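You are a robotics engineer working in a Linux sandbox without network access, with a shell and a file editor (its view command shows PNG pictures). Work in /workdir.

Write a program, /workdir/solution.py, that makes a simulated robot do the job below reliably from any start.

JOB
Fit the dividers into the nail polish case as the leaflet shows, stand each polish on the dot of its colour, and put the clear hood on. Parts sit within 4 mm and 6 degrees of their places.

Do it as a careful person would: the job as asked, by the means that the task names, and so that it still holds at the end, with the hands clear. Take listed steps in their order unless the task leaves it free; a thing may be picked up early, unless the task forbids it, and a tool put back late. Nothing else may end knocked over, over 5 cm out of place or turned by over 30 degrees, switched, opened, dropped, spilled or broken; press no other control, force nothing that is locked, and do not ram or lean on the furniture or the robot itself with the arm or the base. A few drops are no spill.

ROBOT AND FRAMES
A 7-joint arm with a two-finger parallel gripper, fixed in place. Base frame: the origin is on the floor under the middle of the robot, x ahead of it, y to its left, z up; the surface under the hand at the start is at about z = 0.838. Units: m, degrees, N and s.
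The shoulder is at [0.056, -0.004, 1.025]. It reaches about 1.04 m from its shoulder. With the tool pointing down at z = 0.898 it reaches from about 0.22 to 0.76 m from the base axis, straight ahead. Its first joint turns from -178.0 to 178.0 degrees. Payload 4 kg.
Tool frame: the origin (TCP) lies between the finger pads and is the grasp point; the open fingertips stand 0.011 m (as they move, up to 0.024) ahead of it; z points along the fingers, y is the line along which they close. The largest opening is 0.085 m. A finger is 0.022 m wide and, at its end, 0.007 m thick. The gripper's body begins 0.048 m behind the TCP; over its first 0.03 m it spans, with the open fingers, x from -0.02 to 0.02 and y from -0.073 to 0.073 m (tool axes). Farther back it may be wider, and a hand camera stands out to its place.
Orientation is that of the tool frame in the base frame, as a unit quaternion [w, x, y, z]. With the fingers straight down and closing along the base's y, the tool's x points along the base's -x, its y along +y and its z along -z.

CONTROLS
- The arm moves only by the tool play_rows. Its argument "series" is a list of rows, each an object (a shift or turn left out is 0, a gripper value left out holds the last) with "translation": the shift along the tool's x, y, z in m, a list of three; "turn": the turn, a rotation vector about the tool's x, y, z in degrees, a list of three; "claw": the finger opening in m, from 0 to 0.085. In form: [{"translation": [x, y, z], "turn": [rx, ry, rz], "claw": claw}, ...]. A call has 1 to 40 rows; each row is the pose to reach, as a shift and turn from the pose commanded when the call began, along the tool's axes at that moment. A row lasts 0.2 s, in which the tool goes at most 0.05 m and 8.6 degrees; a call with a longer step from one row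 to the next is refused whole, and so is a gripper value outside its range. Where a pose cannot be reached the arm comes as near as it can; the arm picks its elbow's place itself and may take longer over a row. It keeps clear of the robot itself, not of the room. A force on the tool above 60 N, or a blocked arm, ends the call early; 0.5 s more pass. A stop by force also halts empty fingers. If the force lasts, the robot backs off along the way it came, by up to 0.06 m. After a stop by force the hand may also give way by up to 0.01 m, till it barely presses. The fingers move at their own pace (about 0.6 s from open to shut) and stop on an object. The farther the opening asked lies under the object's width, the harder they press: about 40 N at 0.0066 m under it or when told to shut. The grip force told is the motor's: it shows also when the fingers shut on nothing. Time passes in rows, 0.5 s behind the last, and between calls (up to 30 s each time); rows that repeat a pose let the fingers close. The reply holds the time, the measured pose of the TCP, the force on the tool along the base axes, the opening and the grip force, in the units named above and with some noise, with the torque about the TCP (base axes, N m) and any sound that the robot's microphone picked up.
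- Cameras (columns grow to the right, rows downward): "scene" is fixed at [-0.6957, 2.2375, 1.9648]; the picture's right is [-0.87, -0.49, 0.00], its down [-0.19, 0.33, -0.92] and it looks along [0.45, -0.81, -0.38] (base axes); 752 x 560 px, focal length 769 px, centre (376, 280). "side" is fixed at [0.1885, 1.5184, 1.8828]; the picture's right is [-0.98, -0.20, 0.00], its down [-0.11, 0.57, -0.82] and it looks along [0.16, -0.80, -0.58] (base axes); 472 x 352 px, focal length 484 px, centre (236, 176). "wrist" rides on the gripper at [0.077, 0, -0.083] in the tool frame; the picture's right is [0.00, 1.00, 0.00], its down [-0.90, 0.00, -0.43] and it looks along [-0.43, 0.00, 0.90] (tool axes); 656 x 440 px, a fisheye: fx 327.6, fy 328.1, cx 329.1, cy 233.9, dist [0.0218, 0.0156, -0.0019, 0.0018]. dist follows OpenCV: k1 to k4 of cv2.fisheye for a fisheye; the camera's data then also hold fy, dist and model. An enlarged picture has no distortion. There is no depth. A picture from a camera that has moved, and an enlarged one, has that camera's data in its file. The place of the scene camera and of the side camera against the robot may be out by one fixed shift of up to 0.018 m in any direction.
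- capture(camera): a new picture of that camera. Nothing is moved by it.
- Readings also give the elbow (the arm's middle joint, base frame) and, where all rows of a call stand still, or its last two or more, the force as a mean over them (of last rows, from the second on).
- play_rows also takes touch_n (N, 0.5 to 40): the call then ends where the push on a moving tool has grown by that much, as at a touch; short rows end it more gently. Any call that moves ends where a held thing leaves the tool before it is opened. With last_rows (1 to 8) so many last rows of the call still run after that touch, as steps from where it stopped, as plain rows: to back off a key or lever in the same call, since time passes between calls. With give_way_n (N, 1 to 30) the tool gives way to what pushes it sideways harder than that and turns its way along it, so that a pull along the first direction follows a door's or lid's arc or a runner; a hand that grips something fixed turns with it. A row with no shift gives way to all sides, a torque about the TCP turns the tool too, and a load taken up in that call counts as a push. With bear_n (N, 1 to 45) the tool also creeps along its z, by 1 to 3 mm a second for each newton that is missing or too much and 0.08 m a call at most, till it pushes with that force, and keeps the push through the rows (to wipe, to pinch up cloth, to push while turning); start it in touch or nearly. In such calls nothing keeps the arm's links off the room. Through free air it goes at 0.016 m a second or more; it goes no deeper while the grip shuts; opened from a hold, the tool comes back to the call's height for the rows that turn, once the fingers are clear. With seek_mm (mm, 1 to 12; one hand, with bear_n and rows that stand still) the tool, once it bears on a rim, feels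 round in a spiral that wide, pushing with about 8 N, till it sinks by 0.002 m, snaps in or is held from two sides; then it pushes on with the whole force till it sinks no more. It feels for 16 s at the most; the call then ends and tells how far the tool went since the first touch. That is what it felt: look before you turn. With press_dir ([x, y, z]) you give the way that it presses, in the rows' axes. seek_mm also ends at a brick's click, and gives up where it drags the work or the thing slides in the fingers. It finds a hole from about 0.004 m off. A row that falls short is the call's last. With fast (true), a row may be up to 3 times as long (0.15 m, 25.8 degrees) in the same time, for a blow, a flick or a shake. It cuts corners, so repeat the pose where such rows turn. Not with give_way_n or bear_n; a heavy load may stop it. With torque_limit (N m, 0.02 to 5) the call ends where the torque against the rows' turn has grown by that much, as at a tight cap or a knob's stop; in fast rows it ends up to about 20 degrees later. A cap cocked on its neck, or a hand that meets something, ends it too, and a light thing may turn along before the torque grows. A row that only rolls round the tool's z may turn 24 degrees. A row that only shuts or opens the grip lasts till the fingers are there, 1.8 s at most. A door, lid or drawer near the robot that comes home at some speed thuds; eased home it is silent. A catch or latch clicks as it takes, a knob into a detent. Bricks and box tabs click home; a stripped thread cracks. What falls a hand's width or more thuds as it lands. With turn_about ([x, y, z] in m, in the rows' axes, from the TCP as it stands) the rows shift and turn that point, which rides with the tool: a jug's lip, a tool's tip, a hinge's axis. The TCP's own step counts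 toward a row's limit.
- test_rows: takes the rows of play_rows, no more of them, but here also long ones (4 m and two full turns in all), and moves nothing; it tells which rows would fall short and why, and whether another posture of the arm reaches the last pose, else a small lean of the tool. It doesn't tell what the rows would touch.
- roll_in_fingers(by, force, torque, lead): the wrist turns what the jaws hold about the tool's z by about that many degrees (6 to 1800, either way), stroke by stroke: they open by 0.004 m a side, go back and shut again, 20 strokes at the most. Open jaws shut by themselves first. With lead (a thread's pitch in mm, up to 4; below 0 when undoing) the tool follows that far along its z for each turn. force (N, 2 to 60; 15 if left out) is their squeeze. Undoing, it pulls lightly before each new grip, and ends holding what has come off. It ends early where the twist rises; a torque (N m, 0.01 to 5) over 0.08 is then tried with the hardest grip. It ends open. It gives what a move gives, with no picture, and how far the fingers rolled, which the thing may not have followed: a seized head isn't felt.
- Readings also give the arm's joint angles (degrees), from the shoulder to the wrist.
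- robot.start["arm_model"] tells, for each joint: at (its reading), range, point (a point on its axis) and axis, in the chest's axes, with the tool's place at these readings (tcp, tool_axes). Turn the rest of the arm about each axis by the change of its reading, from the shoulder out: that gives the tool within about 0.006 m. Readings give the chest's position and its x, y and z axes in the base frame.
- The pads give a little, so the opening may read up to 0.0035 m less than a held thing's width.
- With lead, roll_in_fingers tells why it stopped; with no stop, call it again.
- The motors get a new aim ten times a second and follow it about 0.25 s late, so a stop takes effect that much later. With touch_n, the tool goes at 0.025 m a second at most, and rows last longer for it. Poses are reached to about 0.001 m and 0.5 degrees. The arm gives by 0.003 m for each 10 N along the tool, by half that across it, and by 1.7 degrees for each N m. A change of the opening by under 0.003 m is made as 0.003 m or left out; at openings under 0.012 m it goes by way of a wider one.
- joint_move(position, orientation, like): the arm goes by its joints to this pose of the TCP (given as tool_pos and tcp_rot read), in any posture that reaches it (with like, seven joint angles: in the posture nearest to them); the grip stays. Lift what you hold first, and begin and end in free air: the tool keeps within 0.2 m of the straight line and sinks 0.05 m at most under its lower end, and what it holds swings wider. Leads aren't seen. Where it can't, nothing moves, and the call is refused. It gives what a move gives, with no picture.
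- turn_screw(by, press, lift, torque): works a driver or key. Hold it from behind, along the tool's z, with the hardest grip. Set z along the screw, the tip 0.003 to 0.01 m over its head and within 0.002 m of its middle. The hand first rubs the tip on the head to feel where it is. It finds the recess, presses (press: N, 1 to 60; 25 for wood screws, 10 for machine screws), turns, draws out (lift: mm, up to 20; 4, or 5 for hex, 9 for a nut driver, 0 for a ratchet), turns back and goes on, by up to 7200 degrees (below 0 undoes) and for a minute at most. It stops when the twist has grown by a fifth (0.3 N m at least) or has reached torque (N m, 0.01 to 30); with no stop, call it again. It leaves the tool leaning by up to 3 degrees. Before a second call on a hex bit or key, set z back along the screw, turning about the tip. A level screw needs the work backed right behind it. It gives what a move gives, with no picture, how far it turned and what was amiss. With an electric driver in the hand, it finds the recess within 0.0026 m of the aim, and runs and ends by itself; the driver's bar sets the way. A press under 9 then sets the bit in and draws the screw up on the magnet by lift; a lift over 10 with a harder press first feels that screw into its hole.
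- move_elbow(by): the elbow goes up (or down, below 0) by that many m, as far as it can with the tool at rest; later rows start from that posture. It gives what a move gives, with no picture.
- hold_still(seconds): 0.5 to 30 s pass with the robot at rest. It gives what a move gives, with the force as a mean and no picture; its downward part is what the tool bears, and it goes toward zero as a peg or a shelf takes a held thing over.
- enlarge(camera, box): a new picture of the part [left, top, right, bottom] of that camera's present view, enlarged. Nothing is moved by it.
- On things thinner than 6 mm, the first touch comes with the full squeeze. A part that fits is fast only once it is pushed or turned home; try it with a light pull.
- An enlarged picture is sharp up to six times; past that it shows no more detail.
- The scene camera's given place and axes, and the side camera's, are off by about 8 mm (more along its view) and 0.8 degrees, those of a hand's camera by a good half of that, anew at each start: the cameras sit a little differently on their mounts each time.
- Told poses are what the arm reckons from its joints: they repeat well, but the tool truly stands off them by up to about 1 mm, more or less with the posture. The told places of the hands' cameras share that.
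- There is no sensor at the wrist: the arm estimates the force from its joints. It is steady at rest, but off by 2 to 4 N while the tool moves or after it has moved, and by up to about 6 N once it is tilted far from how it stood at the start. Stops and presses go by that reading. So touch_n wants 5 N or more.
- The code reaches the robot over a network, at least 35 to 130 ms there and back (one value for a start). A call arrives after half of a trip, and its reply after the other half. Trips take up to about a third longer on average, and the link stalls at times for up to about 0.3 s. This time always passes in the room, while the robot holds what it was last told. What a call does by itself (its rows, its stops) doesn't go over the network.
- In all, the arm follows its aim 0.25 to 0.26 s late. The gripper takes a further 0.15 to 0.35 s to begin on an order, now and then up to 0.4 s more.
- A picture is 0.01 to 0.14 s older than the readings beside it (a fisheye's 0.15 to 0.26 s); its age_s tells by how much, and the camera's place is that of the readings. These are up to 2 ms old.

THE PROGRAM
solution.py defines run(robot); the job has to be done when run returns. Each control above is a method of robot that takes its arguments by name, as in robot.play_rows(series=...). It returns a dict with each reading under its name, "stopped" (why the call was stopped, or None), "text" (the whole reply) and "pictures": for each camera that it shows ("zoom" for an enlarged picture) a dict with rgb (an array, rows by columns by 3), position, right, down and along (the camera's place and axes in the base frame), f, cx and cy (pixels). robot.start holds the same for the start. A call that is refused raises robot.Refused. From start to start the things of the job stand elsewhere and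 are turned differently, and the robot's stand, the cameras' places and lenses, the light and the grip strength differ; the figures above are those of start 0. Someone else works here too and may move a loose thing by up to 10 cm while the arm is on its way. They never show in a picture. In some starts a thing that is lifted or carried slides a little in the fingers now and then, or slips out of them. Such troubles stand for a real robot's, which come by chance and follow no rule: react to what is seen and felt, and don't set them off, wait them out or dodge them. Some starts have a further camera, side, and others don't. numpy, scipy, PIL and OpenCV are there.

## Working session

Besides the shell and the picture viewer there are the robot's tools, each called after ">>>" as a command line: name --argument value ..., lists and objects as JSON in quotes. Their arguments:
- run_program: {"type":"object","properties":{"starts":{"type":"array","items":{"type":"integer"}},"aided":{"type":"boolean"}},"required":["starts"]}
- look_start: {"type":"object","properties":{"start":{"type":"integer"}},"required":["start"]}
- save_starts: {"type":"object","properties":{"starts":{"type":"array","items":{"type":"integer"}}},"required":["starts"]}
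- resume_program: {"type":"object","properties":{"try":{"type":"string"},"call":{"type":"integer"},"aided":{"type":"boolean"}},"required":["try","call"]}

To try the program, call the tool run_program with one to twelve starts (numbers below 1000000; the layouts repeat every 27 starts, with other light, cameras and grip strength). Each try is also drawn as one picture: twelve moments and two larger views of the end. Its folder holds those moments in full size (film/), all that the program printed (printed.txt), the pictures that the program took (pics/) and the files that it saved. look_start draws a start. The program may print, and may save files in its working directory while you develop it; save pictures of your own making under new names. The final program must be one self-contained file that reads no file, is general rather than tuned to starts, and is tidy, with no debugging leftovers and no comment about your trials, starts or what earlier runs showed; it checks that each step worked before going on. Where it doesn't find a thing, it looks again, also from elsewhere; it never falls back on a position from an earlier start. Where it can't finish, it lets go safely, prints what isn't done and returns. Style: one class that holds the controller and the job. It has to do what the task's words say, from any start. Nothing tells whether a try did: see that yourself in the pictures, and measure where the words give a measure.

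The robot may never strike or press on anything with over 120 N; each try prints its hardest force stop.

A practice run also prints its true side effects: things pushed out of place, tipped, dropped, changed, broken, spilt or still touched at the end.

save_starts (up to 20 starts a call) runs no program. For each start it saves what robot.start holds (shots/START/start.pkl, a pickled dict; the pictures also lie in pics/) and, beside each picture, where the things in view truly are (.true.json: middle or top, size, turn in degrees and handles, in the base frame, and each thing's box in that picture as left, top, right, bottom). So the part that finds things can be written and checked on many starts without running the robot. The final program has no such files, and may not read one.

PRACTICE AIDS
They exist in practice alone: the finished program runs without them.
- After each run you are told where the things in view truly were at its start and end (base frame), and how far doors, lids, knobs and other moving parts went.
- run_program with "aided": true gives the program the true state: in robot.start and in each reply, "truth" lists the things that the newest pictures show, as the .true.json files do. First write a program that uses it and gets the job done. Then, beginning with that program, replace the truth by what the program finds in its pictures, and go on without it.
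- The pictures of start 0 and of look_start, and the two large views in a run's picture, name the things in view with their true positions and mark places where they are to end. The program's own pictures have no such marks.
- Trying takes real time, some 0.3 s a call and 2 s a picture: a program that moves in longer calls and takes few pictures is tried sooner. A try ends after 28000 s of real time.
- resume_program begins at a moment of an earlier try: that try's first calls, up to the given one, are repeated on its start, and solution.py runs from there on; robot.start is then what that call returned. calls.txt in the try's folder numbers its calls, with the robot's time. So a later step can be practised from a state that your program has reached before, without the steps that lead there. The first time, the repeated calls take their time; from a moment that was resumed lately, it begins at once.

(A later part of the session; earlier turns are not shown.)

View /workdir/v/m.png

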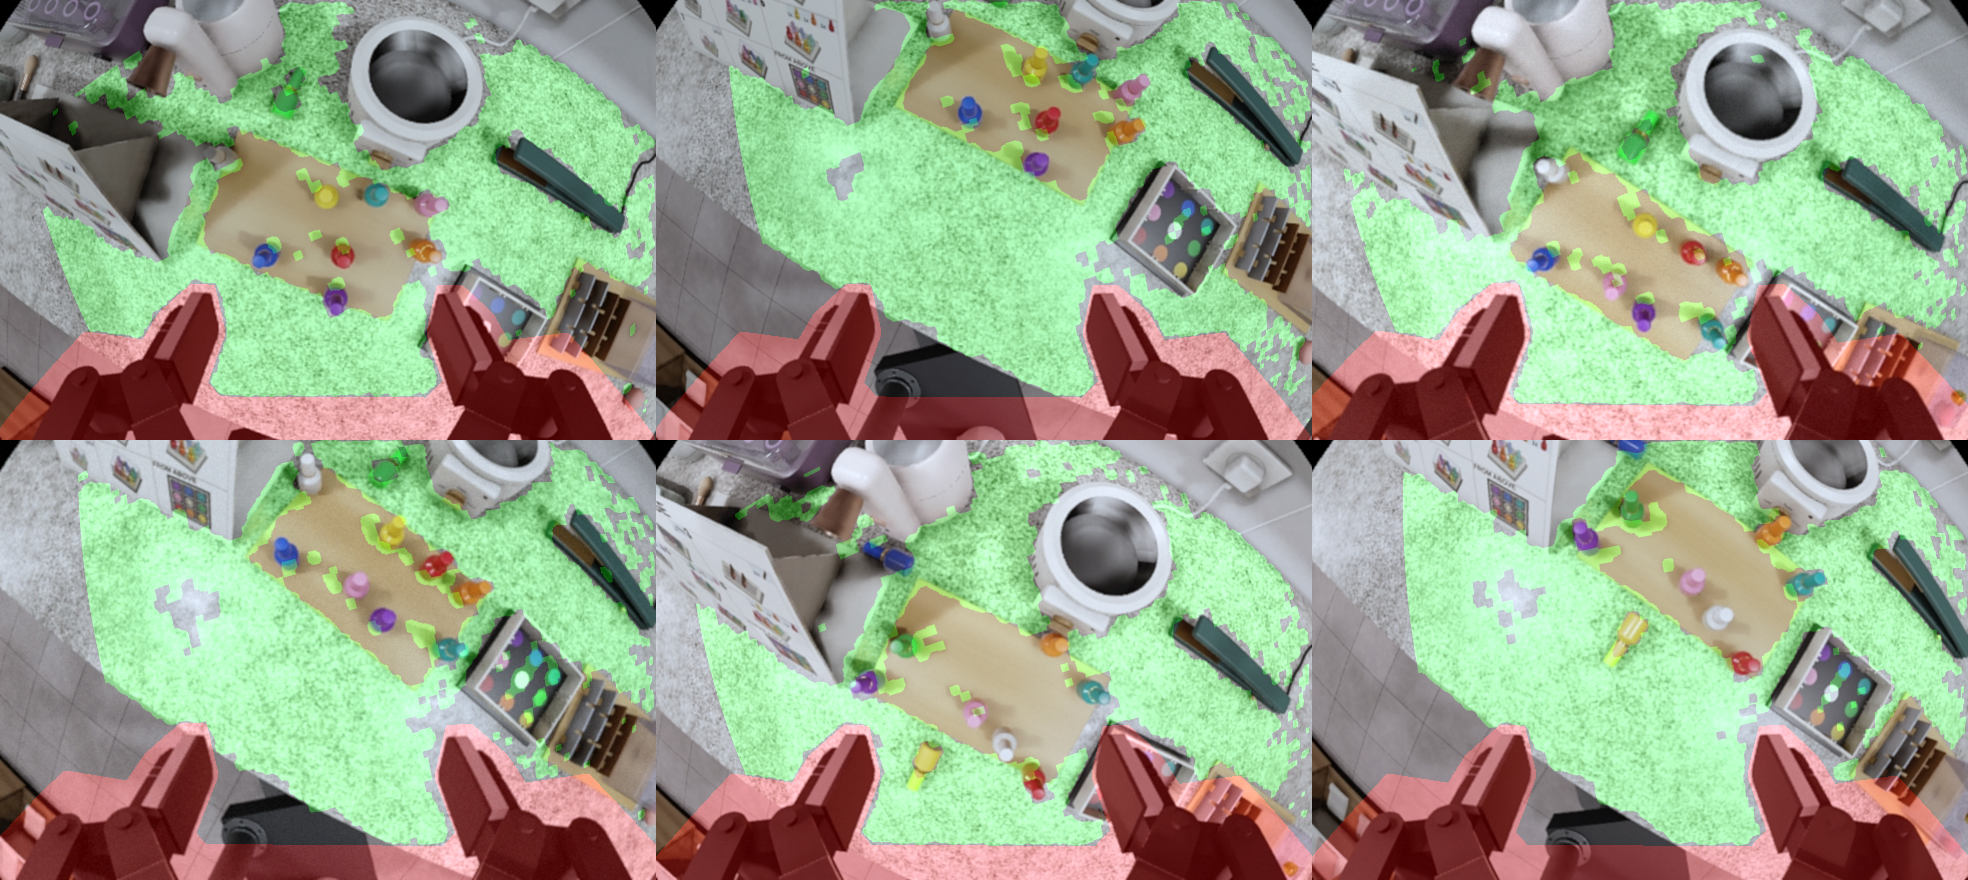

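```bash
cd /workdir && ls && wc -l src/* && cat src/a_head.py
```

```text
all.txt
base.py
body.py
dev.py
geo.py
m1.py
m2.py
m3.py
m4.py
mos.py
per8.npy
pics
runs
shots
sol.py
solution.py
src
start0
t1.py
tr.py
v
x8.npy
x8b.npy
  301 src/a_head.py
  233 src/b_fit.py
  534 total
"""Assemble the nail polish case: dividers, nine polishes, hood."""
from types import SimpleNamespace as Record

import cv2
import numpy as np
from scipy import ndimage
from scipy.optimize import least_squares
from scipy.spatial.transform import Rotation

# Measures in m. Heights of parts count from their own foot.
COUNTER = 0.838
BOARD = COUNTER + 0.008
FLOOR = COUNTER + 0.012
WALL = 0.034
BASE = np.array([0.078, 0.069])
RIM = np.array([0.071, 0.062])
PITCH = np.array([0.046, 0.040])
DOT = 0.012
PLATE = 0.004
LENGTH = {'grey': 0.133, 'brown': 0.115}
SLOT = {'grey': 0.023, 'brown': 0.020}
HOOD = np.array([0.0755, 0.0665, 0.078])
KNOB, KNOB_TOP = 0.012, 0.104
BODY = np.array([[0.0, 0.0135], [0.002, 0.0148], [0.029, 0.0148], [0.031, 0.0135], [0.036, 0.008]])
CAP = np.array([[0.037, 0.0082], [0.0705, 0.0076], [0.072, 0.006]])

# The leaflet's order, with each dot's place in the case's own axes.
DOTS = {'teal': (1, 1), 'blue': (0, 1), 'purple': (-1, 1),
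        'green': (1, 0), 'white': (0, 0), 'pink': (-1, 0),
        'yellow': (1, -1), 'orange': (0, -1), 'red': (-1, -1)}
# Hue, its spread, and the saturations between which a colour fades in and out.
PAINT = {'teal': (178, 16, 0.22, 0.40, 2), 'blue': (222, 16, 0.25, 0.45, 2),
         'purple': (278, 16, 0.25, 0.45, 2), 'green': (126, 22, 0.20, 0.40, 2),
         'pink': (335, 13, 0.14, 0.26, 0.62), 'yellow': (53, 7, 0.35, 0.55, 2),
         'orange': (27, 7, 0.50, 0.68, 2), 'red': (356, 11, 0.45, 0.62, 2),
         'wood': (39, 8, 0.22, 0.34, 0.80), 'brown': (18, 12, 0.18, 0.32, 2),
         'brass': (48, 9, 0.45, 0.62, 2)}

UP = np.array([0.0, 0.0, 1.0])
CAMERA = np.array([0.077, 0.0, -0.083])
CAMERA_AXES = np.array([[0.0, -0.9028, -0.43], [1.0, 0.0, 0.0], [0.0, -0.43, 0.9028]])
OPEN = 0.085


# ------------------------------------------------------------------ geometry

def unit(v):
    return v / np.maximum(np.linalg.norm(v, axis=-1, keepdims=True), 1e-12)


def ramp(x, low, high):
    return np.clip((x - low) / (high - low), 0.0, 1.0)


def wrap(angle, period=2 * np.pi):
    return (angle + period / 2) % period - period / 2


def spin(vector):
    return cv2.Rodrigues(np.asarray(vector, float))[0]


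def turn_of(axes):
    return Rotation.from_matrix(axes).as_rotvec()


def heading(angle):
    return np.array([np.cos(angle), np.sin(angle), 0.0])


def azimuth(v):
    return np.arctan2(v[1], v[0])


def level(point, z):
    return np.array([point[0], point[1], z])


def pose(place, axes):
    matrix = np.eye(4)
    matrix[:3, :3], matrix[:3, 3] = axes, place
    return matrix


def flat_pose(x, y, z, yaw):
    return pose([x, y, z], spin(yaw * UP))


def shifted(frame, shift):
    return pose(frame[:3, 3] + shift, frame[:3, :3])


def nudged(frame, change):
    """The frame shifted along, and turned about, its own axes."""
    return frame @ pose(change[:3], spin(change[3:6]))


def carry(frame, points):
    return points @ frame[:3, :3].T + frame[:3, 3]


def tilt_of(frame):
    return np.degrees(np.arccos(np.clip(frame[2, 2], -1, 1)))


def along(axis):
    """Axes whose z is the given direction."""
    x = unit(np.cross(axis, UP)) if abs(axis[2]) < 0.9 else unit(np.cross([0.0, 1.0, 0.0], axis))
    return np.column_stack([x, np.cross(axis, x), axis])


def hand_axes(yaw, lean=0.0):
    """Fingers down, the tool's x along yaw, the fingers leaning that way by lean."""
    return spin(yaw * UP) @ np.diag([1.0, -1.0, -1.0]) @ spin([0.0, lean, 0.0])


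def reach_of_tips(opening):
    """How far the fingertips stand ahead of the TCP."""
    return 0.024 - 0.93 * (0.0571 - np.sqrt(0.0571 ** 2 - (opening / 2 - 0.005) ** 2))


def corners(xs, ys, zs):
    return np.array([[x, y, z] for x in xs for y in ys for z in zs])


def finger_hulls(opening):
    """The fingers and their links as convex point sets in the tool's axes."""
    y, tip = opening / 2, reach_of_tips(opening)
    knee = 0.062 + 0.011 * opening / OPEN
    hulls = [np.vstack([corners((-0.011, 0.011), (y, y + 0.0075), (tip,)),
                        corners((-0.011, 0.011), (y, y + 0.013), (tip - 0.018, tip - 0.038))]),
             np.vstack([corners((-0.018, 0.018), (y, y + 0.029), (tip - 0.038,)),
                        corners((-0.02, 0.02), (0.004, knee), (-0.062, -0.078))])]
    return hulls + [hull * [1, -1, 1] for hull in hulls]


# ------------------------------------------------------------------ pictures

def project(view, points):
    local = (points - view.place) @ view.axes
    x, y, z = local[..., 0], local[..., 1], local[..., 2]
    if view.dist is None:
        scale = 1 / np.maximum(z, 1e-3)
    else:
        radius = np.maximum(np.hypot(x, y), 1e-9)
        angle = np.arctan2(radius, z)
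        scale = angle * np.polyval([*view.dist[::-1], 1.0], np.minimum(angle, 1.4) ** 2) / radius
    return np.stack([view.fx * x * scale + view.cx, view.fy * y * scale + view.cy], -1)


def sample(image, pixels):
    """The image's values at these pixels, 0 outside it."""
    flat = np.clip(pixels.reshape(-1, 2), -9, 9999).astype(np.float32)
    grid = np.vstack([flat, np.zeros((-len(flat) % 1024, 2), np.float32)]).reshape(-1, 1024, 2)
    values = cv2.remap(image, grid, None, cv2.INTER_LINEAR)
    return values.reshape(-1, *image.shape[2:])[:len(flat)].reshape(*pixels.shape[:-1], *image.shape[2:])


def blur(image, sigma):
    return cv2.GaussianBlur(image, (0, 0), sigma)


def aim(view, mount):
    """Set the view's place and axes from the told ones and the camera's error on its mount."""
    true = nudged(view.told, mount)
    view.place, view.axes = true[:3, 3], true[:3, :3]
    view.tool = view.told @ np.linalg.inv(pose(CAMERA, CAMERA_AXES))


def read_view(picture, mount, balance, opening):
    left, _, right = np.linalg.svd(np.column_stack([picture[k] for k in ('right', 'down', 'along')]))
    fisheye = picture.get('model') == 'fisheye'
    view = Record(told=pose(picture['position'], left @ right), fx=picture['f'],
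                  fy=picture.get('fy', picture['f']), cx=picture['cx'] - 0.3 * fisheye,
                  cy=picture['cy'] - 0.4 * fisheye, dist=np.array(picture['dist']) if fisheye else None,
                  rgb=picture['rgb'].astype(np.float32) * np.float32(balance), layers={}, ground=None)
    aim(view, mount)
    clear = np.ones(view.rgb.shape[:2], np.uint8)
    for hull in finger_hulls(opening) + [corners((-0.021, 0.021), (-0.043, 0.043), (-0.048, -0.078))]:
        dense = (hull[:, None, None] + np.linspace(0, 1, 5)[:, None] * (hull - hull[:, None])[:, :, None])
        pixels = np.clip(project(view, carry(view.tool, dense.reshape(-1, 3))), -2e4, 2e4)
        cv2.fillConvexPoly(clear, cv2.convexHull(pixels.round().astype(np.int32)), 0)
    margin = 2 * int(0.012 * view.fx) + 1
    view.clear = cv2.erode(clear, np.ones((margin, margin), np.uint8)).astype(np.float32)
    return view


def layer(view, name):
    """A picture of how much each pixel looks like the named colour or kind of surface."""
    if name in view.layers:
        return view.layers[name]
    if name == 'hsv':
        image = cv2.cvtColor(blur(view.rgb, 0.8), cv2.COLOR_RGB2HSV)
    elif name == 'log':
        image = np.log(blur(view.rgb, 0.7) + 0.1)
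    elif name == 'edges':
        red, green, blue = cv2.split(layer(view, 'log'))
        image = cv2.merge([(red + green + blue) / 3, 2 * (red - green), 2 * (green - blue)])
    elif name == 'light':
        image = np.log(layer(view, 'hsv')[..., 2] + 0.1)
    elif name == 'tint':
        image = layer(view, 'log') @ np.float32([2.5, -5, 2.5])
    else:
        hue, saturation, value = cv2.split(layer(view, 'hsv'))
        if name == 'dark':
            image = ramp(value, 0.75, 0.4) * ramp(saturation, 0.45, 0.3)
        elif name in ('white', 'grey'):
            image = ramp(saturation, 0.3, 0.18)
            image *= ramp(value, 0.45, 0.75) if name == 'white' else ramp(value, 1.35, 1.15)
            if view.ground is not None:
                image *= 1 - view.ground
        else:
            middle, spread, faint, full, most = PAINT[name]
            image = (ramp(abs(wrap(hue - middle, 360)), 1.5 * spread, 0.7 * spread) * ramp(saturation, faint, full)
                     * ramp(saturation, most + 0.12, most) * ramp(value, 0.05, 0.12))
    view.layers[name] = image.astype(np.float32)
    return view.layers[name]


def plan_grid(low, high, step):
    xs, ys = np.arange(low[0], high[0], step), np.arange(low[1], high[1], step)
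    return np.stack([*np.meshgrid(xs, ys), np.zeros((len(ys), len(xs)))], -1).astype(np.float32)


def plan_map(views, name, grid, z):
    """A layer seen from above on the plane at z, as a mean over the views."""
    total, weight = 0.0, 0.3
    for view in views:
        pixels = project(view, grid + z * UP)
        clear = sample(view.clear, pixels)
        total, weight = total + clear * sample(layer(view, name), pixels), weight + clear
    return (total / weight).astype(np.float32)


def peaks(score, count, apart):
    rows, columns = np.nonzero(score == ndimage.maximum_filter(score, apart))
    order = np.argsort(-score[rows, columns])[:count]
    return list(zip(rows[order], columns[order]))


def scan(views, pattern, centre, reach, yaws, count, step=0.002):
    """The best (score, x, y, yaw) of a pattern of (layer, z, points, weight) near the centre."""
    half = int(max(np.linalg.norm(points, axis=1).max() for _, _, points, _ in pattern) / step) + 2
    grid = plan_grid(centre[:2] - reach - half * step, centre[:2] + reach + half * step, step)
    maps = {key: blur(plan_map(views, key[0], grid, key[1]), 0.7) for key in {part[:2] for part in pattern}}
    rows, columns = grid.shape[0] - 2 * half, grid.shape[1] - 2 * half
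    best, best_yaw = np.full((rows, columns), -9, np.float32), np.zeros((rows, columns))
    for yaw in yaws:
        score = np.zeros((rows, columns), np.float32)
        for name, z, points, weight in pattern:
            for i, j in np.round(points @ spin(yaw * UP)[:2, :2].T / step).astype(int) + half:
                score += maps[name, z][j:j + rows, i:i + columns] * np.float32(weight / len(points))
        best_yaw[score > best] = yaw
        best = np.maximum(best, score)
    return [(float(best[j, i]), *grid[j + half, i + half, :2].astype(float), best_yaw[j, i])
            for j, i in peaks(best, count, int(0.03 / step))]


# ------------------------------------------------------------------ free space

def mark_ground(views, grid):
    """Mark where each view shows the bare counter: there its grain agrees with other views."""
    step = float(grid[0, 1, 0] - grid[0, 0, 0])
    grains = []
    for view in views:
        pixels = project(view, grid + COUNTER * UP)
        flat = sample(layer(view, 'edges')[..., 0].copy(), pixels)
        grain = blur(flat, 0.7) - blur(flat, 2.5)
        grain /= np.sqrt(blur(grain * grain, 2.0)) + 0.004
        dx, dy = cv2.Sobel(grain, -1, 1, 0), cv2.Sobel(grain, -1, 0, 1)
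        xx, xy, yy = blur(dx * dx, 3.0), blur(dx * dy, 3.0), blur(dy * dy, 3.0)
        even = np.hypot(xx - yy, 2 * xy) < 0.85 * (xx + yy)
        grains.append(grain * even * (sample(view.clear, pixels) > 0.99))
    best = [np.zeros_like(grain) for grain in grains]
    for i, first in enumerate(grains):
        for j, second in enumerate(grains[:i]):
            if np.linalg.norm(views[i].place - views[j].place) > 0.03:
                match = blur(first * second, 3.0)
                best[i], best[j] = np.maximum(best[i], match), np.maximum(best[j], match)
    counter = np.zeros(grid.shape[:2], bool)
    for view, match in zip(views, best):
        bare = cv2.morphologyEx((match > 0.4).astype(np.uint8), cv2.MORPH_OPEN, np.ones((7, 7), np.uint8))
        bare = cv2.morphologyEx(bare, cv2.MORPH_CLOSE, np.ones((7, 7), np.uint8))
        counter |= bare > 0
        view.ground = sample(bare.astype(np.float32), (foot_points(view, COUNTER) - grid[0, 0, :2]) / step)
        view.layers = {}
    return counter


def foot_points(view, z):
    """Where each pixel's ray meets the plane at z."""
    rows, columns = view.clear.shape
    x, y = np.meshgrid((np.arange(columns) - view.cx) / view.fx, (np.arange(rows) - view.cy) / view.fy)
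    depth = np.ones_like(x)
    if view.dist is not None:
        angle = radius = np.maximum(np.hypot(x, y), 1e-9)
        for _ in range(4):
            angle = radius / np.polyval([*view.dist[::-1], 1.0], angle ** 2)
        depth = radius / np.tan(angle)
    rays = np.stack([x, y, depth], -1) @ view.axes.T
    return view.place[:2] + rays[..., :2] * (z - view.place[2]) / np.minimum(rays[..., 2:], -1e-3)
```

```bash
cd /workdir && cat src/b_fit.py && cat dev.py && cat base.py && cat t1.py && cat tr.py
```

```text
# ------------------------------------------------------------------ outlines
# An outline gives, for a camera at `eye` in the thing's own axes, points on the thing's edges,
# the tangent at each (half the stretch that the point stands for) and the way out of the thing.

def line(start, end, out, spacing=0.008):
    start, end = np.array(start, float), np.array(end, float)
    count = max(1, round(np.linalg.norm(end - start) / spacing))
    points = start + (np.arange(count)[:, None] + 0.5) / count * (end - start)
    return np.hstack([points, np.tile((end - start) / count * 0.45, (count, 1)), np.tile(out, (count, 1))])


def ring(centre, radius, count):
    out = np.array([heading(a) for a in np.arange(count) * 2 * np.pi / count])
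    return np.hstack([centre + radius * out, np.cross(UP, out) * radius * 1.6 / count, out])


def frame_lines(half, z, inset=0.004, sign=1):
    (a, b), (c, d) = half, half - inset
    return np.vstack([line([-c, s * b, z], [c, s * b, z], [0, s * sign, 0]) for s in (-1, 1)]
                     + [line([s * a, -d, z], [s * a, d, z], [s * sign, 0, 0]) for s in (-1, 1)])


def box_edges(low, high, eye, creases=True, spacing=0.008):
    """The edges of a box that the eye sees: its silhouette and, if asked, those inside it."""
    found = []
    for k in range(3):
        i, j = (k + 1) % 3, (k + 2) % 3
        for si, sj in ((-1, -1), (-1, 1), (1, -1), (1, 1)):
            start, out = np.array(low, float), np.zeros(3)
            start[i], start[j] = (low, high)[si > 0][i], (low, high)[sj > 0][j]
            out[i], out[j] = si, sj
            faces = int(si * (eye[i] - start[i]) > 0) + int(sj * (eye[j] - start[j]) > 0)
            if faces == 1 or (faces == 2 and creases):
                end = start.copy()
                end[k] = high[k]
                found.append(line(start, end, out, spacing))
    return np.vstack(found)


def behind(points, eye, z):
    """Where the lines from the eye to the points cross the height z."""
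    return points[:, :2] + (eye[:2] - points[:, :2]) * (z - points[:, 2:3]) / (eye[2] - points[:, 2:3])


def dots_outline(eye, colours=DOTS):
    edges = np.vstack([ring(level(PITCH * DOTS[colour], 0.0), DOT, 16) for colour in colours])
    return edges[np.all(abs(behind(edges[:, :3], eye, WALL)) < RIM - 0.008, axis=1)]


def case_outline(eye):
    base = box_edges(level(-BASE, -0.012), level(BASE, 0.0), eye, creases=False)
    base = base[np.any(abs(behind(base[:, :3], eye, WALL)) > RIM + 0.002, axis=1)]
    return np.vstack([frame_lines(RIM - 0.0003, WALL), frame_lines(RIM - 0.0037, WALL, sign=-1), base])


def divider_outline(eye, kind):
    half, slot = LENGTH[kind] / 2, SLOT[kind]
    edges = box_edges([-half, -PLATE / 2, 0.0], [half, PLATE / 2, WALL], eye, spacing=0.005)
    open_side = WALL if kind == 'grey' else 0.0
    edges = edges[(abs(abs(edges[:, 0]) - slot) > 0.0045) | (abs(edges[:, 2] - open_side) > 1e-4)]
    near = np.sign(eye[1]) * PLATE / 2
    cuts = [line([x, near, WALL / 2], [x, near, open_side], [-side, 0, 0], 0.006)
            for side in (-1, 1) for x in (side * 0.0026 - slot, side * 0.0026 + slot)]
    if kind == 'grey':
        cuts += [line([x, -PLATE / 2, WALL], [x, PLATE / 2, WALL], [-side, 0, 0])
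                 for side in (-1, 1) for x in (side * 0.0028 - slot, side * 0.0028 + slot)]
    return np.vstack([edges] + cuts)


def hood_outline(eye):
    return box_edges(level(-HOOD, 0.0), HOOD, eye, creases=False, spacing=0.012)


def turned_outline(eye, profile, spacing=0.006):
    """The silhouette of a convex turned part, given as rows of height and radius."""
    ray = unit(profile[:, 0].mean() * UP - eye)
    side = unit(np.cross(UP, ray) + [1e-9, 0.0, 0.0])
    ahead = np.cross(ray, side)
    angles = (np.arange(16) + 0.5) * np.pi / 8
    out = np.cos(angles)[:, None] * side + np.sin(angles)[:, None] * ahead
    rim = profile[np.argmax(out[:, 2:] * profile[:, 0] + np.hypot(out[:, :1], out[:, 1:2]) * profile[:, 1], 1)]
    parts = [np.hstack([rim[:, :1] * UP + rim[:, 1:] * unit(out * [1, 1, 0]), np.cross(ray, out) * 0.0012, out])]
    first, last = profile[profile[:, 1] > 0.9 * profile[:, 1].max()][[0, -1], 0]
    for height in np.arange(first + 0.003, last - 0.002, spacing / max(ahead[2], 0.2)):
        radius = np.interp(height, *profile.T)
        parts += [np.hstack([height * UP + s * radius * side, ahead * 0.002, s * side])[None] for s in (-1, 1)]
    return np.vstack(parts)


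def covered(points, eye, profile, margin):
    """Whether the eye sees the points within a turned part's silhouette."""
    rays = unit(points - eye)
    heights = np.linspace(profile[0, 0], profile[-1, 0], 12)
    crossings = eye + rays[:, None] * ((heights - eye[2]) / np.where(abs(rays[:, 2:]) < 1e-6, 1e-6, rays[:, 2:]))[..., None]
    return np.any(np.hypot(crossings[..., 0], crossings[..., 1]) < np.interp(heights, *profile.T) + margin, 1)


def polish_outline(eye):
    body, cap = turned_outline(eye, BODY), turned_outline(eye, CAP)
    return np.vstack([body[~covered(body[:, :3], eye, CAP, 0.002)], cap[~covered(cap[:, :3], eye, BODY, 0.002)]])


def knob_outline(eye):
    return turned_outline(eye, np.array([[KNOB_TOP - 0.018, KNOB], [KNOB_TOP - 0.002, KNOB], [KNOB_TOP, KNOB - 0.002]]))


# ------------------------------------------------------------------ fitting

def eye_of(view, frame):
    return (view.place - frame[:3, 3]) @ frame[:3, :3]


def edge_probe(view, frame, outline):
    """The outline's points that the view shows, with their pixels, tangents and outward normals."""
    edges = outline(eye_of(view, frame))
    pixels, ahead, outside = project(view, carry(frame, np.stack(
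        [edges[:, :3], edges[:, :3] + edges[:, 3:6], edges[:, :3] + 0.001 * edges[:, 6:]])))
    tangents = ahead - pixels
    normals = unit(tangents[:, ::-1] * [1, -1])
    normals *= np.where(np.sum(normals * (outside - pixels), 1) < 0, -1, 1)[:, None]
    seen = (sample(view.clear, pixels) > 0.99) & (np.linalg.norm(tangents, axis=1) > 0.7)
    return edges[seen, :3], pixels[seen], tangents[seen], normals[seen]


def edge_strength(view, name, pixels, tangents, normals, span):
    """How strong an edge crosses each normal, pixel by pixel from -span to span."""
    steps = np.arange(-span - 1, span + 2)
    spots = (pixels[:, None, None] + steps[:, None, None] * normals[:, None, None]
             + np.linspace(-1, 1, 5)[:, None] * tangents[:, None, None])
    values = sample(layer(view, name), spots).mean(2)
    drop = values[:, :-2] - values[:, 2:]
    strength = np.linalg.norm(drop, axis=2) if drop.ndim == 3 else np.maximum(drop, 0)
    return strength * (sample(view.clear, spots[:, :, 2]) > 0.99)[:, 1:-1]


def nearest_edges(strength, expected, window):
    """The offset and strength of the best edge near each expected offset."""
    span, rows = strength.shape[1] // 2, np.arange(len(strength))
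    offsets = np.arange(-span, span + 1)
    crest = np.zeros_like(strength)
    crest[:, 1:-1] = strength[:, 1:-1] * (strength[:, 1:-1] >= np.maximum(strength[:, :-2], strength[:, 2:]))
    near = np.exp(-0.5 * ((offsets - expected[:, None]) / np.reshape(window, (-1, 1))) ** 2)
    k = np.clip(np.argmax(np.sqrt(crest) * near, 1), 1, 2 * span - 1)
    before, top, after = strength[rows, k - 1], crest[rows, k], strength[rows, k + 1]
    return k - span + np.clip(0.5 * (before - after) / np.minimum(before - 2 * top + after, -1e-6), -1, 1), top


def fit(views, frame, cues, spread, rounds=3):
    """Fit a thing's pose to its edges. cues: (outline, layer, weight); spread: the doubt about the
    pose, three shifts in mm and three turns in degrees, in its own axes. Gives the pose and, from
    0 to 1, how well its edges are borne out."""
    spread = np.array(spread, float) * np.repeat([1e-3, np.pi / 180], 3)
    random, total, support = np.random.default_rng(0), np.zeros(6), 0.0
    for stage in range(rounds):
        reach = 0.3 ** stage
        rows = []
        for view in views:
            for outline, name, weight in cues:
                points, pixels, tangents, normals = edge_probe(view, frame, outline)
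                if not len(points):
                    continue
                moved = np.stack([carry(nudged(frame, 1e-4 * way), points) for way in np.eye(6)])
                slope = np.sum((project(view, moved) - pixels) * normals, 2).T * spread * 1e4
                scale = view.fx * 1e-3 / np.linalg.norm(carry(frame, points) - view.place, axis=1)
                rows.append((view, name, pixels, tangents, normals, slope, scale, np.full(len(points), weight)))
        if not rows:
            return frame, 0.0
        slope, scale, weight = (np.concatenate([row[k] for row in rows]) for k in (5, 6, 7))
        span = int(np.clip(2.5 * reach * np.linalg.norm(slope, axis=1).max(), 8, 120))
        strength = np.vstack([edge_strength(*row[:5], span) for row in rows])
        typical = max(np.median(strength.max(1)), 0.04)
        merit = (strength / (strength + typical) * weight[:, None]).astype(np.float32)

        change, index = np.zeros(6), np.arange(len(slope))
        for width in reach * np.array([1.0, 0.5, 0.25, 0.1])[stage:]:
            smooth = ndimage.gaussian_filter1d(merit, max(0.7, 0.15 * width * np.median(np.linalg.norm(slope, axis=1))))
            trials = change + width * random.standard_normal((1200, 6)) * random.uniform(0, 1.3, (1200, 1))
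            at = np.clip(np.round(trials @ slope.T).astype(int) + span, 0, 2 * span)
            change = trials[np.argmax(smooth[index, at].sum(1) / weight.sum() - 0.004 * ((total + trials) ** 2).sum(1))]

        window = np.maximum(1.2, 0.5 * scale)
        for _ in range(4):
            offset, top = nearest_edges(strength, slope @ change, window)
            sure = top / (top + 0.5 * typical)
            trust = weight * sure / (1 + ((offset - slope @ change) / (0.6 * window)) ** 2) ** 2 / window ** 2
            change = np.linalg.solve(slope.T * trust @ slope + np.eye(6), slope.T @ (trust * offset) - total)
        borne = ramp(abs(offset - slope @ change), 1.6 * window, 0.8 * window) * ramp(top, 0.02, 0.08)
        support = float(np.sum(weight * borne) / (weight.sum() + 5))
        frame, total = nudged(frame, change * spread), total + change
    return frame, support


def contrast(views, frame, outline, name, depth=0.003):
    """How much more of a layer lies just inside the outline than just outside it."""
    inside, outside, count = 0.0, 0.0, 8.0
    for view in views:
        edges = outline(eye_of(view, frame))
        pixels = project(view, carry(frame, edges[:, :3] + np.reshape([-depth, depth], (2, 1, 1)) * unit(edges[:, 6:])))
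        seen = sample(view.clear, pixels).min(0)
        values = sample(layer(view, name), pixels) * seen
        inside, outside, count = inside + values[0].sum(), outside + values[1].sum(), count + seen.sum()
    return float((inside - outside) / count)


def calibrate(views, case, mount):
    """Fit the camera's error on its mount, and the case's pose, to the dots in several views."""
    state = np.concatenate([mount, case[:3, 3], [azimuth(case[:3, 0])]])
    for window in (6.0, 3.0, 1.5):
        marks = []
        for view in views:
            aim(view, state[:6])
            seen, support = fit([view], flat_pose(*state[6:]), [(dots_outline, 'light', 1.0)],
                                np.array([1, 1, 1, 0.15, 0.15, 0.4]) * window, rounds=2)
            points, pixels, tangents, normals = edge_probe(view, seen, dots_outline)
            if support > 0.5:
                offset, _ = nearest_edges(edge_strength(view, 'light', pixels, tangents, normals, 6), 0 * pixels[:, 0], 1.5)
                marks.append((view, points, pixels + offset[:, None] * normals, normals))

        def misfit(trial):
            errors = [trial[:3] / 0.004, trial[3:6] / 0.007, [(trial[8] - FLOOR) / 0.00005]]
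            for mark_view, mark_points, mark_pixels, mark_normals in marks:
                aim(mark_view, trial[:6])
                error = np.sum((project(mark_view, carry(flat_pose(*trial[6:]), mark_points)) - mark_pixels) * mark_normals, 1)
                errors.append(error / (1 + (error / (2 * window)) ** 2) ** 0.25)
            return np.concatenate(errors)

        if len(marks) < 4:
            return None
        result = least_squares(misfit, state, x_scale=1e-3)
        state = result.x
    return (state[:6], flat_pose(*state[6:])) if np.median(abs(result.fun)) < 1.0 else None
import pickle,glob,os,sys,time
import numpy as np, cv2
src=''.join(open(f).read() for f in sorted(glob.glob('/workdir/src/*.py')))
open('/workdir/sol.py','w').write(src)
sys.path.insert(0,'/workdir')
from sol import *
import sol
def oldview(f,mount=np.zeros(6),bal=np.ones(3)/170):
    d=pickle.load(open(f,'rb')); v=read_view(d['pic'],mount,bal,d['w']); v.truth=d['truth']; return v
def bgr(v): return np.clip(v.rgb[:,:,::-1]*170,0,255).astype(np.uint8).copy()
def draw(im,v,frame,outline,col=(0,255,255),k=1):
    _,px,t,n=edge_probe(v,frame,outline)
    for p,tt in zip(px,t): cv2.line(im,tuple((((p-tt*.7+.5)*k-.5)*16).astype(int)),tuple((((p+tt*.7+.5)*k-.5)*16).astype(int)),col,1,cv2.LINE_AA,4)
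    return im
from mos import mosaic
def show(ims,cols=3,w=656): mosaic(ims,'/workdir/v/m.png',cols,w)
def g8(a,lo=0,hi=1): return cv2.cvtColor((np.clip((a-lo)/(hi-lo),0,1)*255).astype(np.uint8),cv2.COLOR_GRAY2BGR)
import numpy as np, cv2, pickle
from scipy.spatial.transform import Rotation as Rot
def quat_R(q): return Rot.from_quat([q[1],q[2],q[3],q[0]]).as_matrix()
def down(yaw, tilt=0.0):
    "tool down; tool x along azimuth yaw (deg); tilt>0 leans fingers toward tool x"
    a=np.radians(yaw)
    x=np.array([np.cos(a),np.sin(a),0]); z=np.array([0,0,-1.]); y=np.cross(z,x)
    return np.column_stack([x,y,z])@Rot.from_euler('y',tilt,degrees=True).as_matrix()
class B:
    def __init__(s,robot):
        s.r=robot; s.take(robot.start); s.n=0; s.log=[]
    def take(s,rep):
        s.last=rep
        if 'tool_pos' in rep:
            s.p=np.array(rep['tool_pos'],float); s.R=quat_R(rep['tcp_rot'])
        return rep
    def rows(s,way,step=0.04,ang=8,claw=None):
        out=[];p0,R0=s.p,s.R
        for p,R in way:
            p=np.array(p,float)
            rv=Rot.from_matrix(R0.T@R).as_rotvec()
            n=max(1,int(np.ceil(max(np.linalg.norm(p-p0)/step,np.degrees(np.linalg.norm(rv))/ang))))
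            for k in range(1,n+1):
                Rk=R0@Rot.from_rotvec(rv*k/n).as_matrix(); pk=p0+(p-p0)*k/n
                out.append((pk,Rk))
            p0,R0=p,R
        return out
    def go(s,p,R=None,claw=None,step=0.04,ang=8,hold=0,**kw):
        R=s.R if R is None else R
        pts=s.rows([(p,R)],step,ang); pts+= [pts[-1]]*hold
        while pts:
            part,pts=pts[:40],pts[40:]
            ser=[]
            for pk,Rk in part:
                row={'translation':(s.R.T@(pk-s.p)).tolist(),'turn':np.degrees(Rot.from_matrix(s.R.T@Rk).as_rotvec()).tolist()}
                if claw is not None: row['claw']=claw
                ser.append(row)
            rep=s.take(s.r.play_rows(series=ser,**kw))
            if rep['stopped']: print('STOP',rep['stopped']); break
        print('go',np.round(p,4),'err mm',np.round((s.p-p)*1e3,1),'deg',np.round(np.degrees(Rot.from_matrix(s.R@R.T).as_rotvec()),2),'F',rep['contact_force'],'w',rep['grip_width'],rep['grip_force'],'q',rep['joint angles'],'t',rep['t'],list(rep.get('pictures',{})))
        return rep
    def snap(s,name,cam='wrist',box=None):
        rep=s.r.capture(camera=cam) if box is None else s.r.enlarge(camera=cam,box=box)
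        pic=list(rep['pictures'].values())[0]
        cv2.imwrite(name+'.png',pic['rgb'][:,:,::-1])
        pickle.dump({'pic':pic,'p':s.p,'R':s.R,'truth':rep.get('truth'),'w':s.last.get('grip_width')},open(name+'.pkl','wb'))
        return rep
def project(pic,P):
    R=np.column_stack([pic['right'],pic['down'],pic['along']]); c=(np.atleast_2d(P)-pic['position'])@R
    if pic.get('model')=='fisheye':
        r=np.hypot(c[:,0],c[:,1]); th=np.arctan2(r,c[:,2]); k=pic['dist']
        d=th*(1+k[0]*th**2+k[1]*th**4+k[2]*th**6+k[3]*th**8)/np.maximum(r,1e-12)
        return np.column_stack([pic['f']*c[:,0]*d+pic['cx'],pic['fy']*c[:,1]*d+pic['cy']])
    return np.column_stack([pic['f']*c[:,0]/c[:,2]+pic['cx'],pic['f']*c[:,1]/c[:,2]+pic['cy']])
CAM=np.array([0.077,0,-0.083]); AX=np.array([-0.43,0,0.903])
def joints(p,R):
    sh=np.array([0.06,0,1.025]); w=p-0.3095*R[:,2]-sh
    az=np.arctan2(w[1],w[0]); r=np.hypot(w[0],w[1]); d=np.hypot(r,w[2]); a,b=0.421,0.3145
    q4=np.arccos(np.clip((d*d-a*a-b*b)/(2*a*b),-1,1)); q2=np.arctan2(r,w[2])-np.arctan2(b*np.sin(q4),a+b*np.cos(q4))
    M=Rot.from_euler('ZY',[az,q2+q4]).as_matrix().T@R@np.diag([-1,-1,1.])
    e=Rot.from_matrix(M).as_euler('ZYZ')
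    return np.degrees([az,q2,0,q4,-e[0],e[1],-e[2]])
def campose(C,yaw,tilt):
    R=down(yaw,tilt); return np.array(C)-R@CAM,R
from dev import *
ims=[]
for st in (4,17,24,19):
    D=f'runs/007_start{st}/'
    raw=pickle.load(open(D+'s0.pkl','rb'))['pic']['rgb'].reshape(-1,3); bal=1/np.median(raw[raw.min(1)>90],0)
    vs=[oldview(D+f'c{i}.pkl',bal=bal) for i in range(6)]
    c=[t for t in vs[0].truth if t['name']=='nail polish case'][0]
    t=time.time(); m,case=calibrate(vs,flat_pose(c['centre'][0]+.004,c['centre'][1]-.003,FLOOR,np.radians(c['yaw']+2)),np.zeros(6))
    print(st,1/bal,(m[:3]*1e3).round(2),np.degrees(m[3:]).round(2),(case[:3,3]*1e3).round(1),np.degrees(azimuth(case[:3,0])).round(2),c['centre'],c['yaw'],time.time()-t)
    pickle.dump((m,bal,case),open(D+'cal.pk','wb'))
    S=[oldview(D+f's{i}.pkl',m,bal) for i in range(10)]
    t=time.time(); grid=plan_grid(case[:2,3]-.6,case[:2,3]+.6,.0015); cnt=mark_ground(S,grid); print(time.time()-t)
    for k in (8,5):
        v=S[k]; im=bgr(v); im[...,1]=np.clip(im[...,1]+v.ground*70,0,255); im[...,2]=np.clip(im[...,2]+(1-v.clear)*70,0,255); ims.append(im)
show(ims[:6],3)
import json,glob
def truth(i):
    out=[]
    for f in sorted(glob.glob(f'/workdir/shots/{i}/pics/*.true.json')):
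        for t in json.load(open(f))['things']:
            if not any(t['name']==o['name'] and t.get('centre')==o.get('centre') for o in out): out.append(t)
    return out
```

```bash
cd /workdir && cat mos.py && python3 mos.py 3 656 runs/007_start17/s{0,1,2,4,5,6}.png && ls runs runs/007_start17 && python3 -c "
import pickle
d=pickle.load(open('runs/007_start17/s5.pkl','rb'))
for t in d['truth']: print(t)
print(d['pic'].keys())
"
```

```text
import sys,cv2,numpy as np
def mosaic(files,out,cols=2,w=656,label=True):
    ims=[]
    for f in files:
        im=cv2.imread(f) if isinstance(f,str) else f
        im=cv2.resize(im,(w,int(im.shape[0]*w/im.shape[1])),interpolation=cv2.INTER_CUBIC)
        if label and isinstance(f,str): cv2.putText(im,f.split('/')[-1][:-4],(5,18),0,0.55,(0,255,255),2)
        ims.append(im)
    h=max(i.shape[0] for i in ims)
    ims=[np.pad(i,((0,h-i.shape[0]),(0,0),(0,0))) for i in ims]
    while len(ims)%cols: ims.append(ims[0]*0)
    cv2.imwrite(out,np.vstack([np.hstack(ims[r:r+cols]) for r in range(0,len(ims),cols)]))
if __name__=='__main__':
    mosaic(sys.argv[3:],'/workdir/v/m.png',int(sys.argv[1]),int(sys.argv[2]))
runs:
003_start6
004_start8
005_start8
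006_start8
007_start17
007_start19
007_start24
007_start4

runs/007_start17:
c0.pkl
c0.png
c1.pkl
c1.png
c2.pkl
c2.png
c3.pkl
c3.png
c4.pkl
c4.png
c5.pkl
c5.png
cal.pk
calls.txt
cw0.pkl
cw0.png
film
film.png
pics
printed.txt
s0.pkl
s0.png
s1.pkl
s1.png
s2.pkl
s2.png
s3.pkl
s3.png
s4.pkl
s4.png
s5.pkl
s5.png
s6.pkl
s6.png
s7.pkl
s7.png
s8.pkl
s8.png
s9.pkl
s9.png
solution.py
{'name': 'nail polish case', 'centre': [0.441, 0.36, 0.861], 'size': [0.156, 0.138, 0.046], 'yaw': -51.0, 'tilt': 0, 'foot_top_z': [0.838, 0.884]}
{'name': 'long grey divider', 'centre': [0.537, 0.275, 0.863], 'size': [0.133, 0.004, 0.034], 'yaw': 48.0, 'tilt': 0, 'foot_top_z': [0.846, 0.88]}
{'name': 'short brown divider', 'centre': [0.593, 0.224, 0.863], 'size': [0.115, 0.004, 0.034], 'yaw': 48.0, 'tilt': 0, 'foot_top_z': [0.846, 0.88]}
{'name': 'long grey divider', 'centre': [0.565, 0.25, 0.863], 'size': [0.133, 0.004, 0.034], 'yaw': 48.0, 'tilt': 0, 'foot_top_z': [0.846, 0.88]}
{'name': 'short brown divider', 'centre': [0.621, 0.199, 0.863], 'size': [0.115, 0.004, 0.034], 'yaw': 48.0, 'tilt': 0, 'foot_top_z': [0.846, 0.88]}
{'name': 'blue nail polish', 'centre': [0.163, 0.594, 0.882], 'size': [0.03, 0.03, 0.072], 'yaw': -167.0, 'tilt': 0, 'foot_top_z': [0.846, 0.918]}
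{'name': 'yellow nail polish', 'centre': [0.297, 0.588, 0.882], 'size': [0.03, 0.03, 0.072], 'yaw': -88.0, 'tilt': 0, 'foot_top_z': [0.846, 0.918]}
{'name': 'pink nail polish', 'centre': [0.236, 0.533, 0.882], 'size': [0.03, 0.03, 0.072], 'yaw': 164.0, 'tilt': 0, 'foot_top_z': [0.846, 0.918]}
{'name': 'teal nail polish', 'centre': [0.33, 0.431, 0.882], 'size': [0.03, 0.03, 0.072], 'yaw': 58.0, 'tilt': 0, 'foot_top_z': [0.846, 0.918]}
{'name': 'red nail polish', 'centre': [0.339, 0.536, 0.882], 'size': [0.03, 0.03, 0.072], 'yaw': -18.0, 'tilt': 0, 'foot_top_z': [0.846, 0.918]}
{'name': 'white nail polish', 'centre': [0.217, 0.691, 0.882], 'size': [0.03, 0.03, 0.072], 'yaw': 151.0, 'tilt': 0, 'foot_top_z': [0.846, 0.918]}
{'name': 'purple nail polish', 'centre': [0.256, 0.486, 0.882], 'size': [0.03, 0.03, 0.072], 'yaw': 30.0, 'tilt': 0, 'foot_top_z': [0.846, 0.918]}
{'name': 'orange nail polish', 'centre': [0.377, 0.494, 0.882], 'size': [0.03, 0.03, 0.072], 'yaw': 80.0, 'tilt': 0, 'foot_top_z': [0.846, 0.918]}
{'name': 'green nail polish', 'centre': [0.331, 0.694, 0.852], 'size': [0.03, 0.03, 0.072], 'yaw': 129.0, 'tilt': 91, 'foot_top_z': [0.832, 0.873]}
{'name': 'clear hood', 'centre': [0.695, 0.132, 0.898], 'size': [0.151, 0.133, 0.104], 'yaw': -42.0, 'tilt': 0, 'foot_top_z': [0.846, 0.95]}
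{'name': 'polish board', 'centre': [0.262, 0.551, 0.842], 'size': [0.29, 0.17, 0.008], 'yaw': -53.0, 'tilt': 0, 'foot_top_z': [0.838, 0.846]}
dict_keys(['position', 'right', 'down', 'along', 'f', 'cx', 'cy', 'fy', 'dist', 'model', 'age_s', 'rgb'])
```

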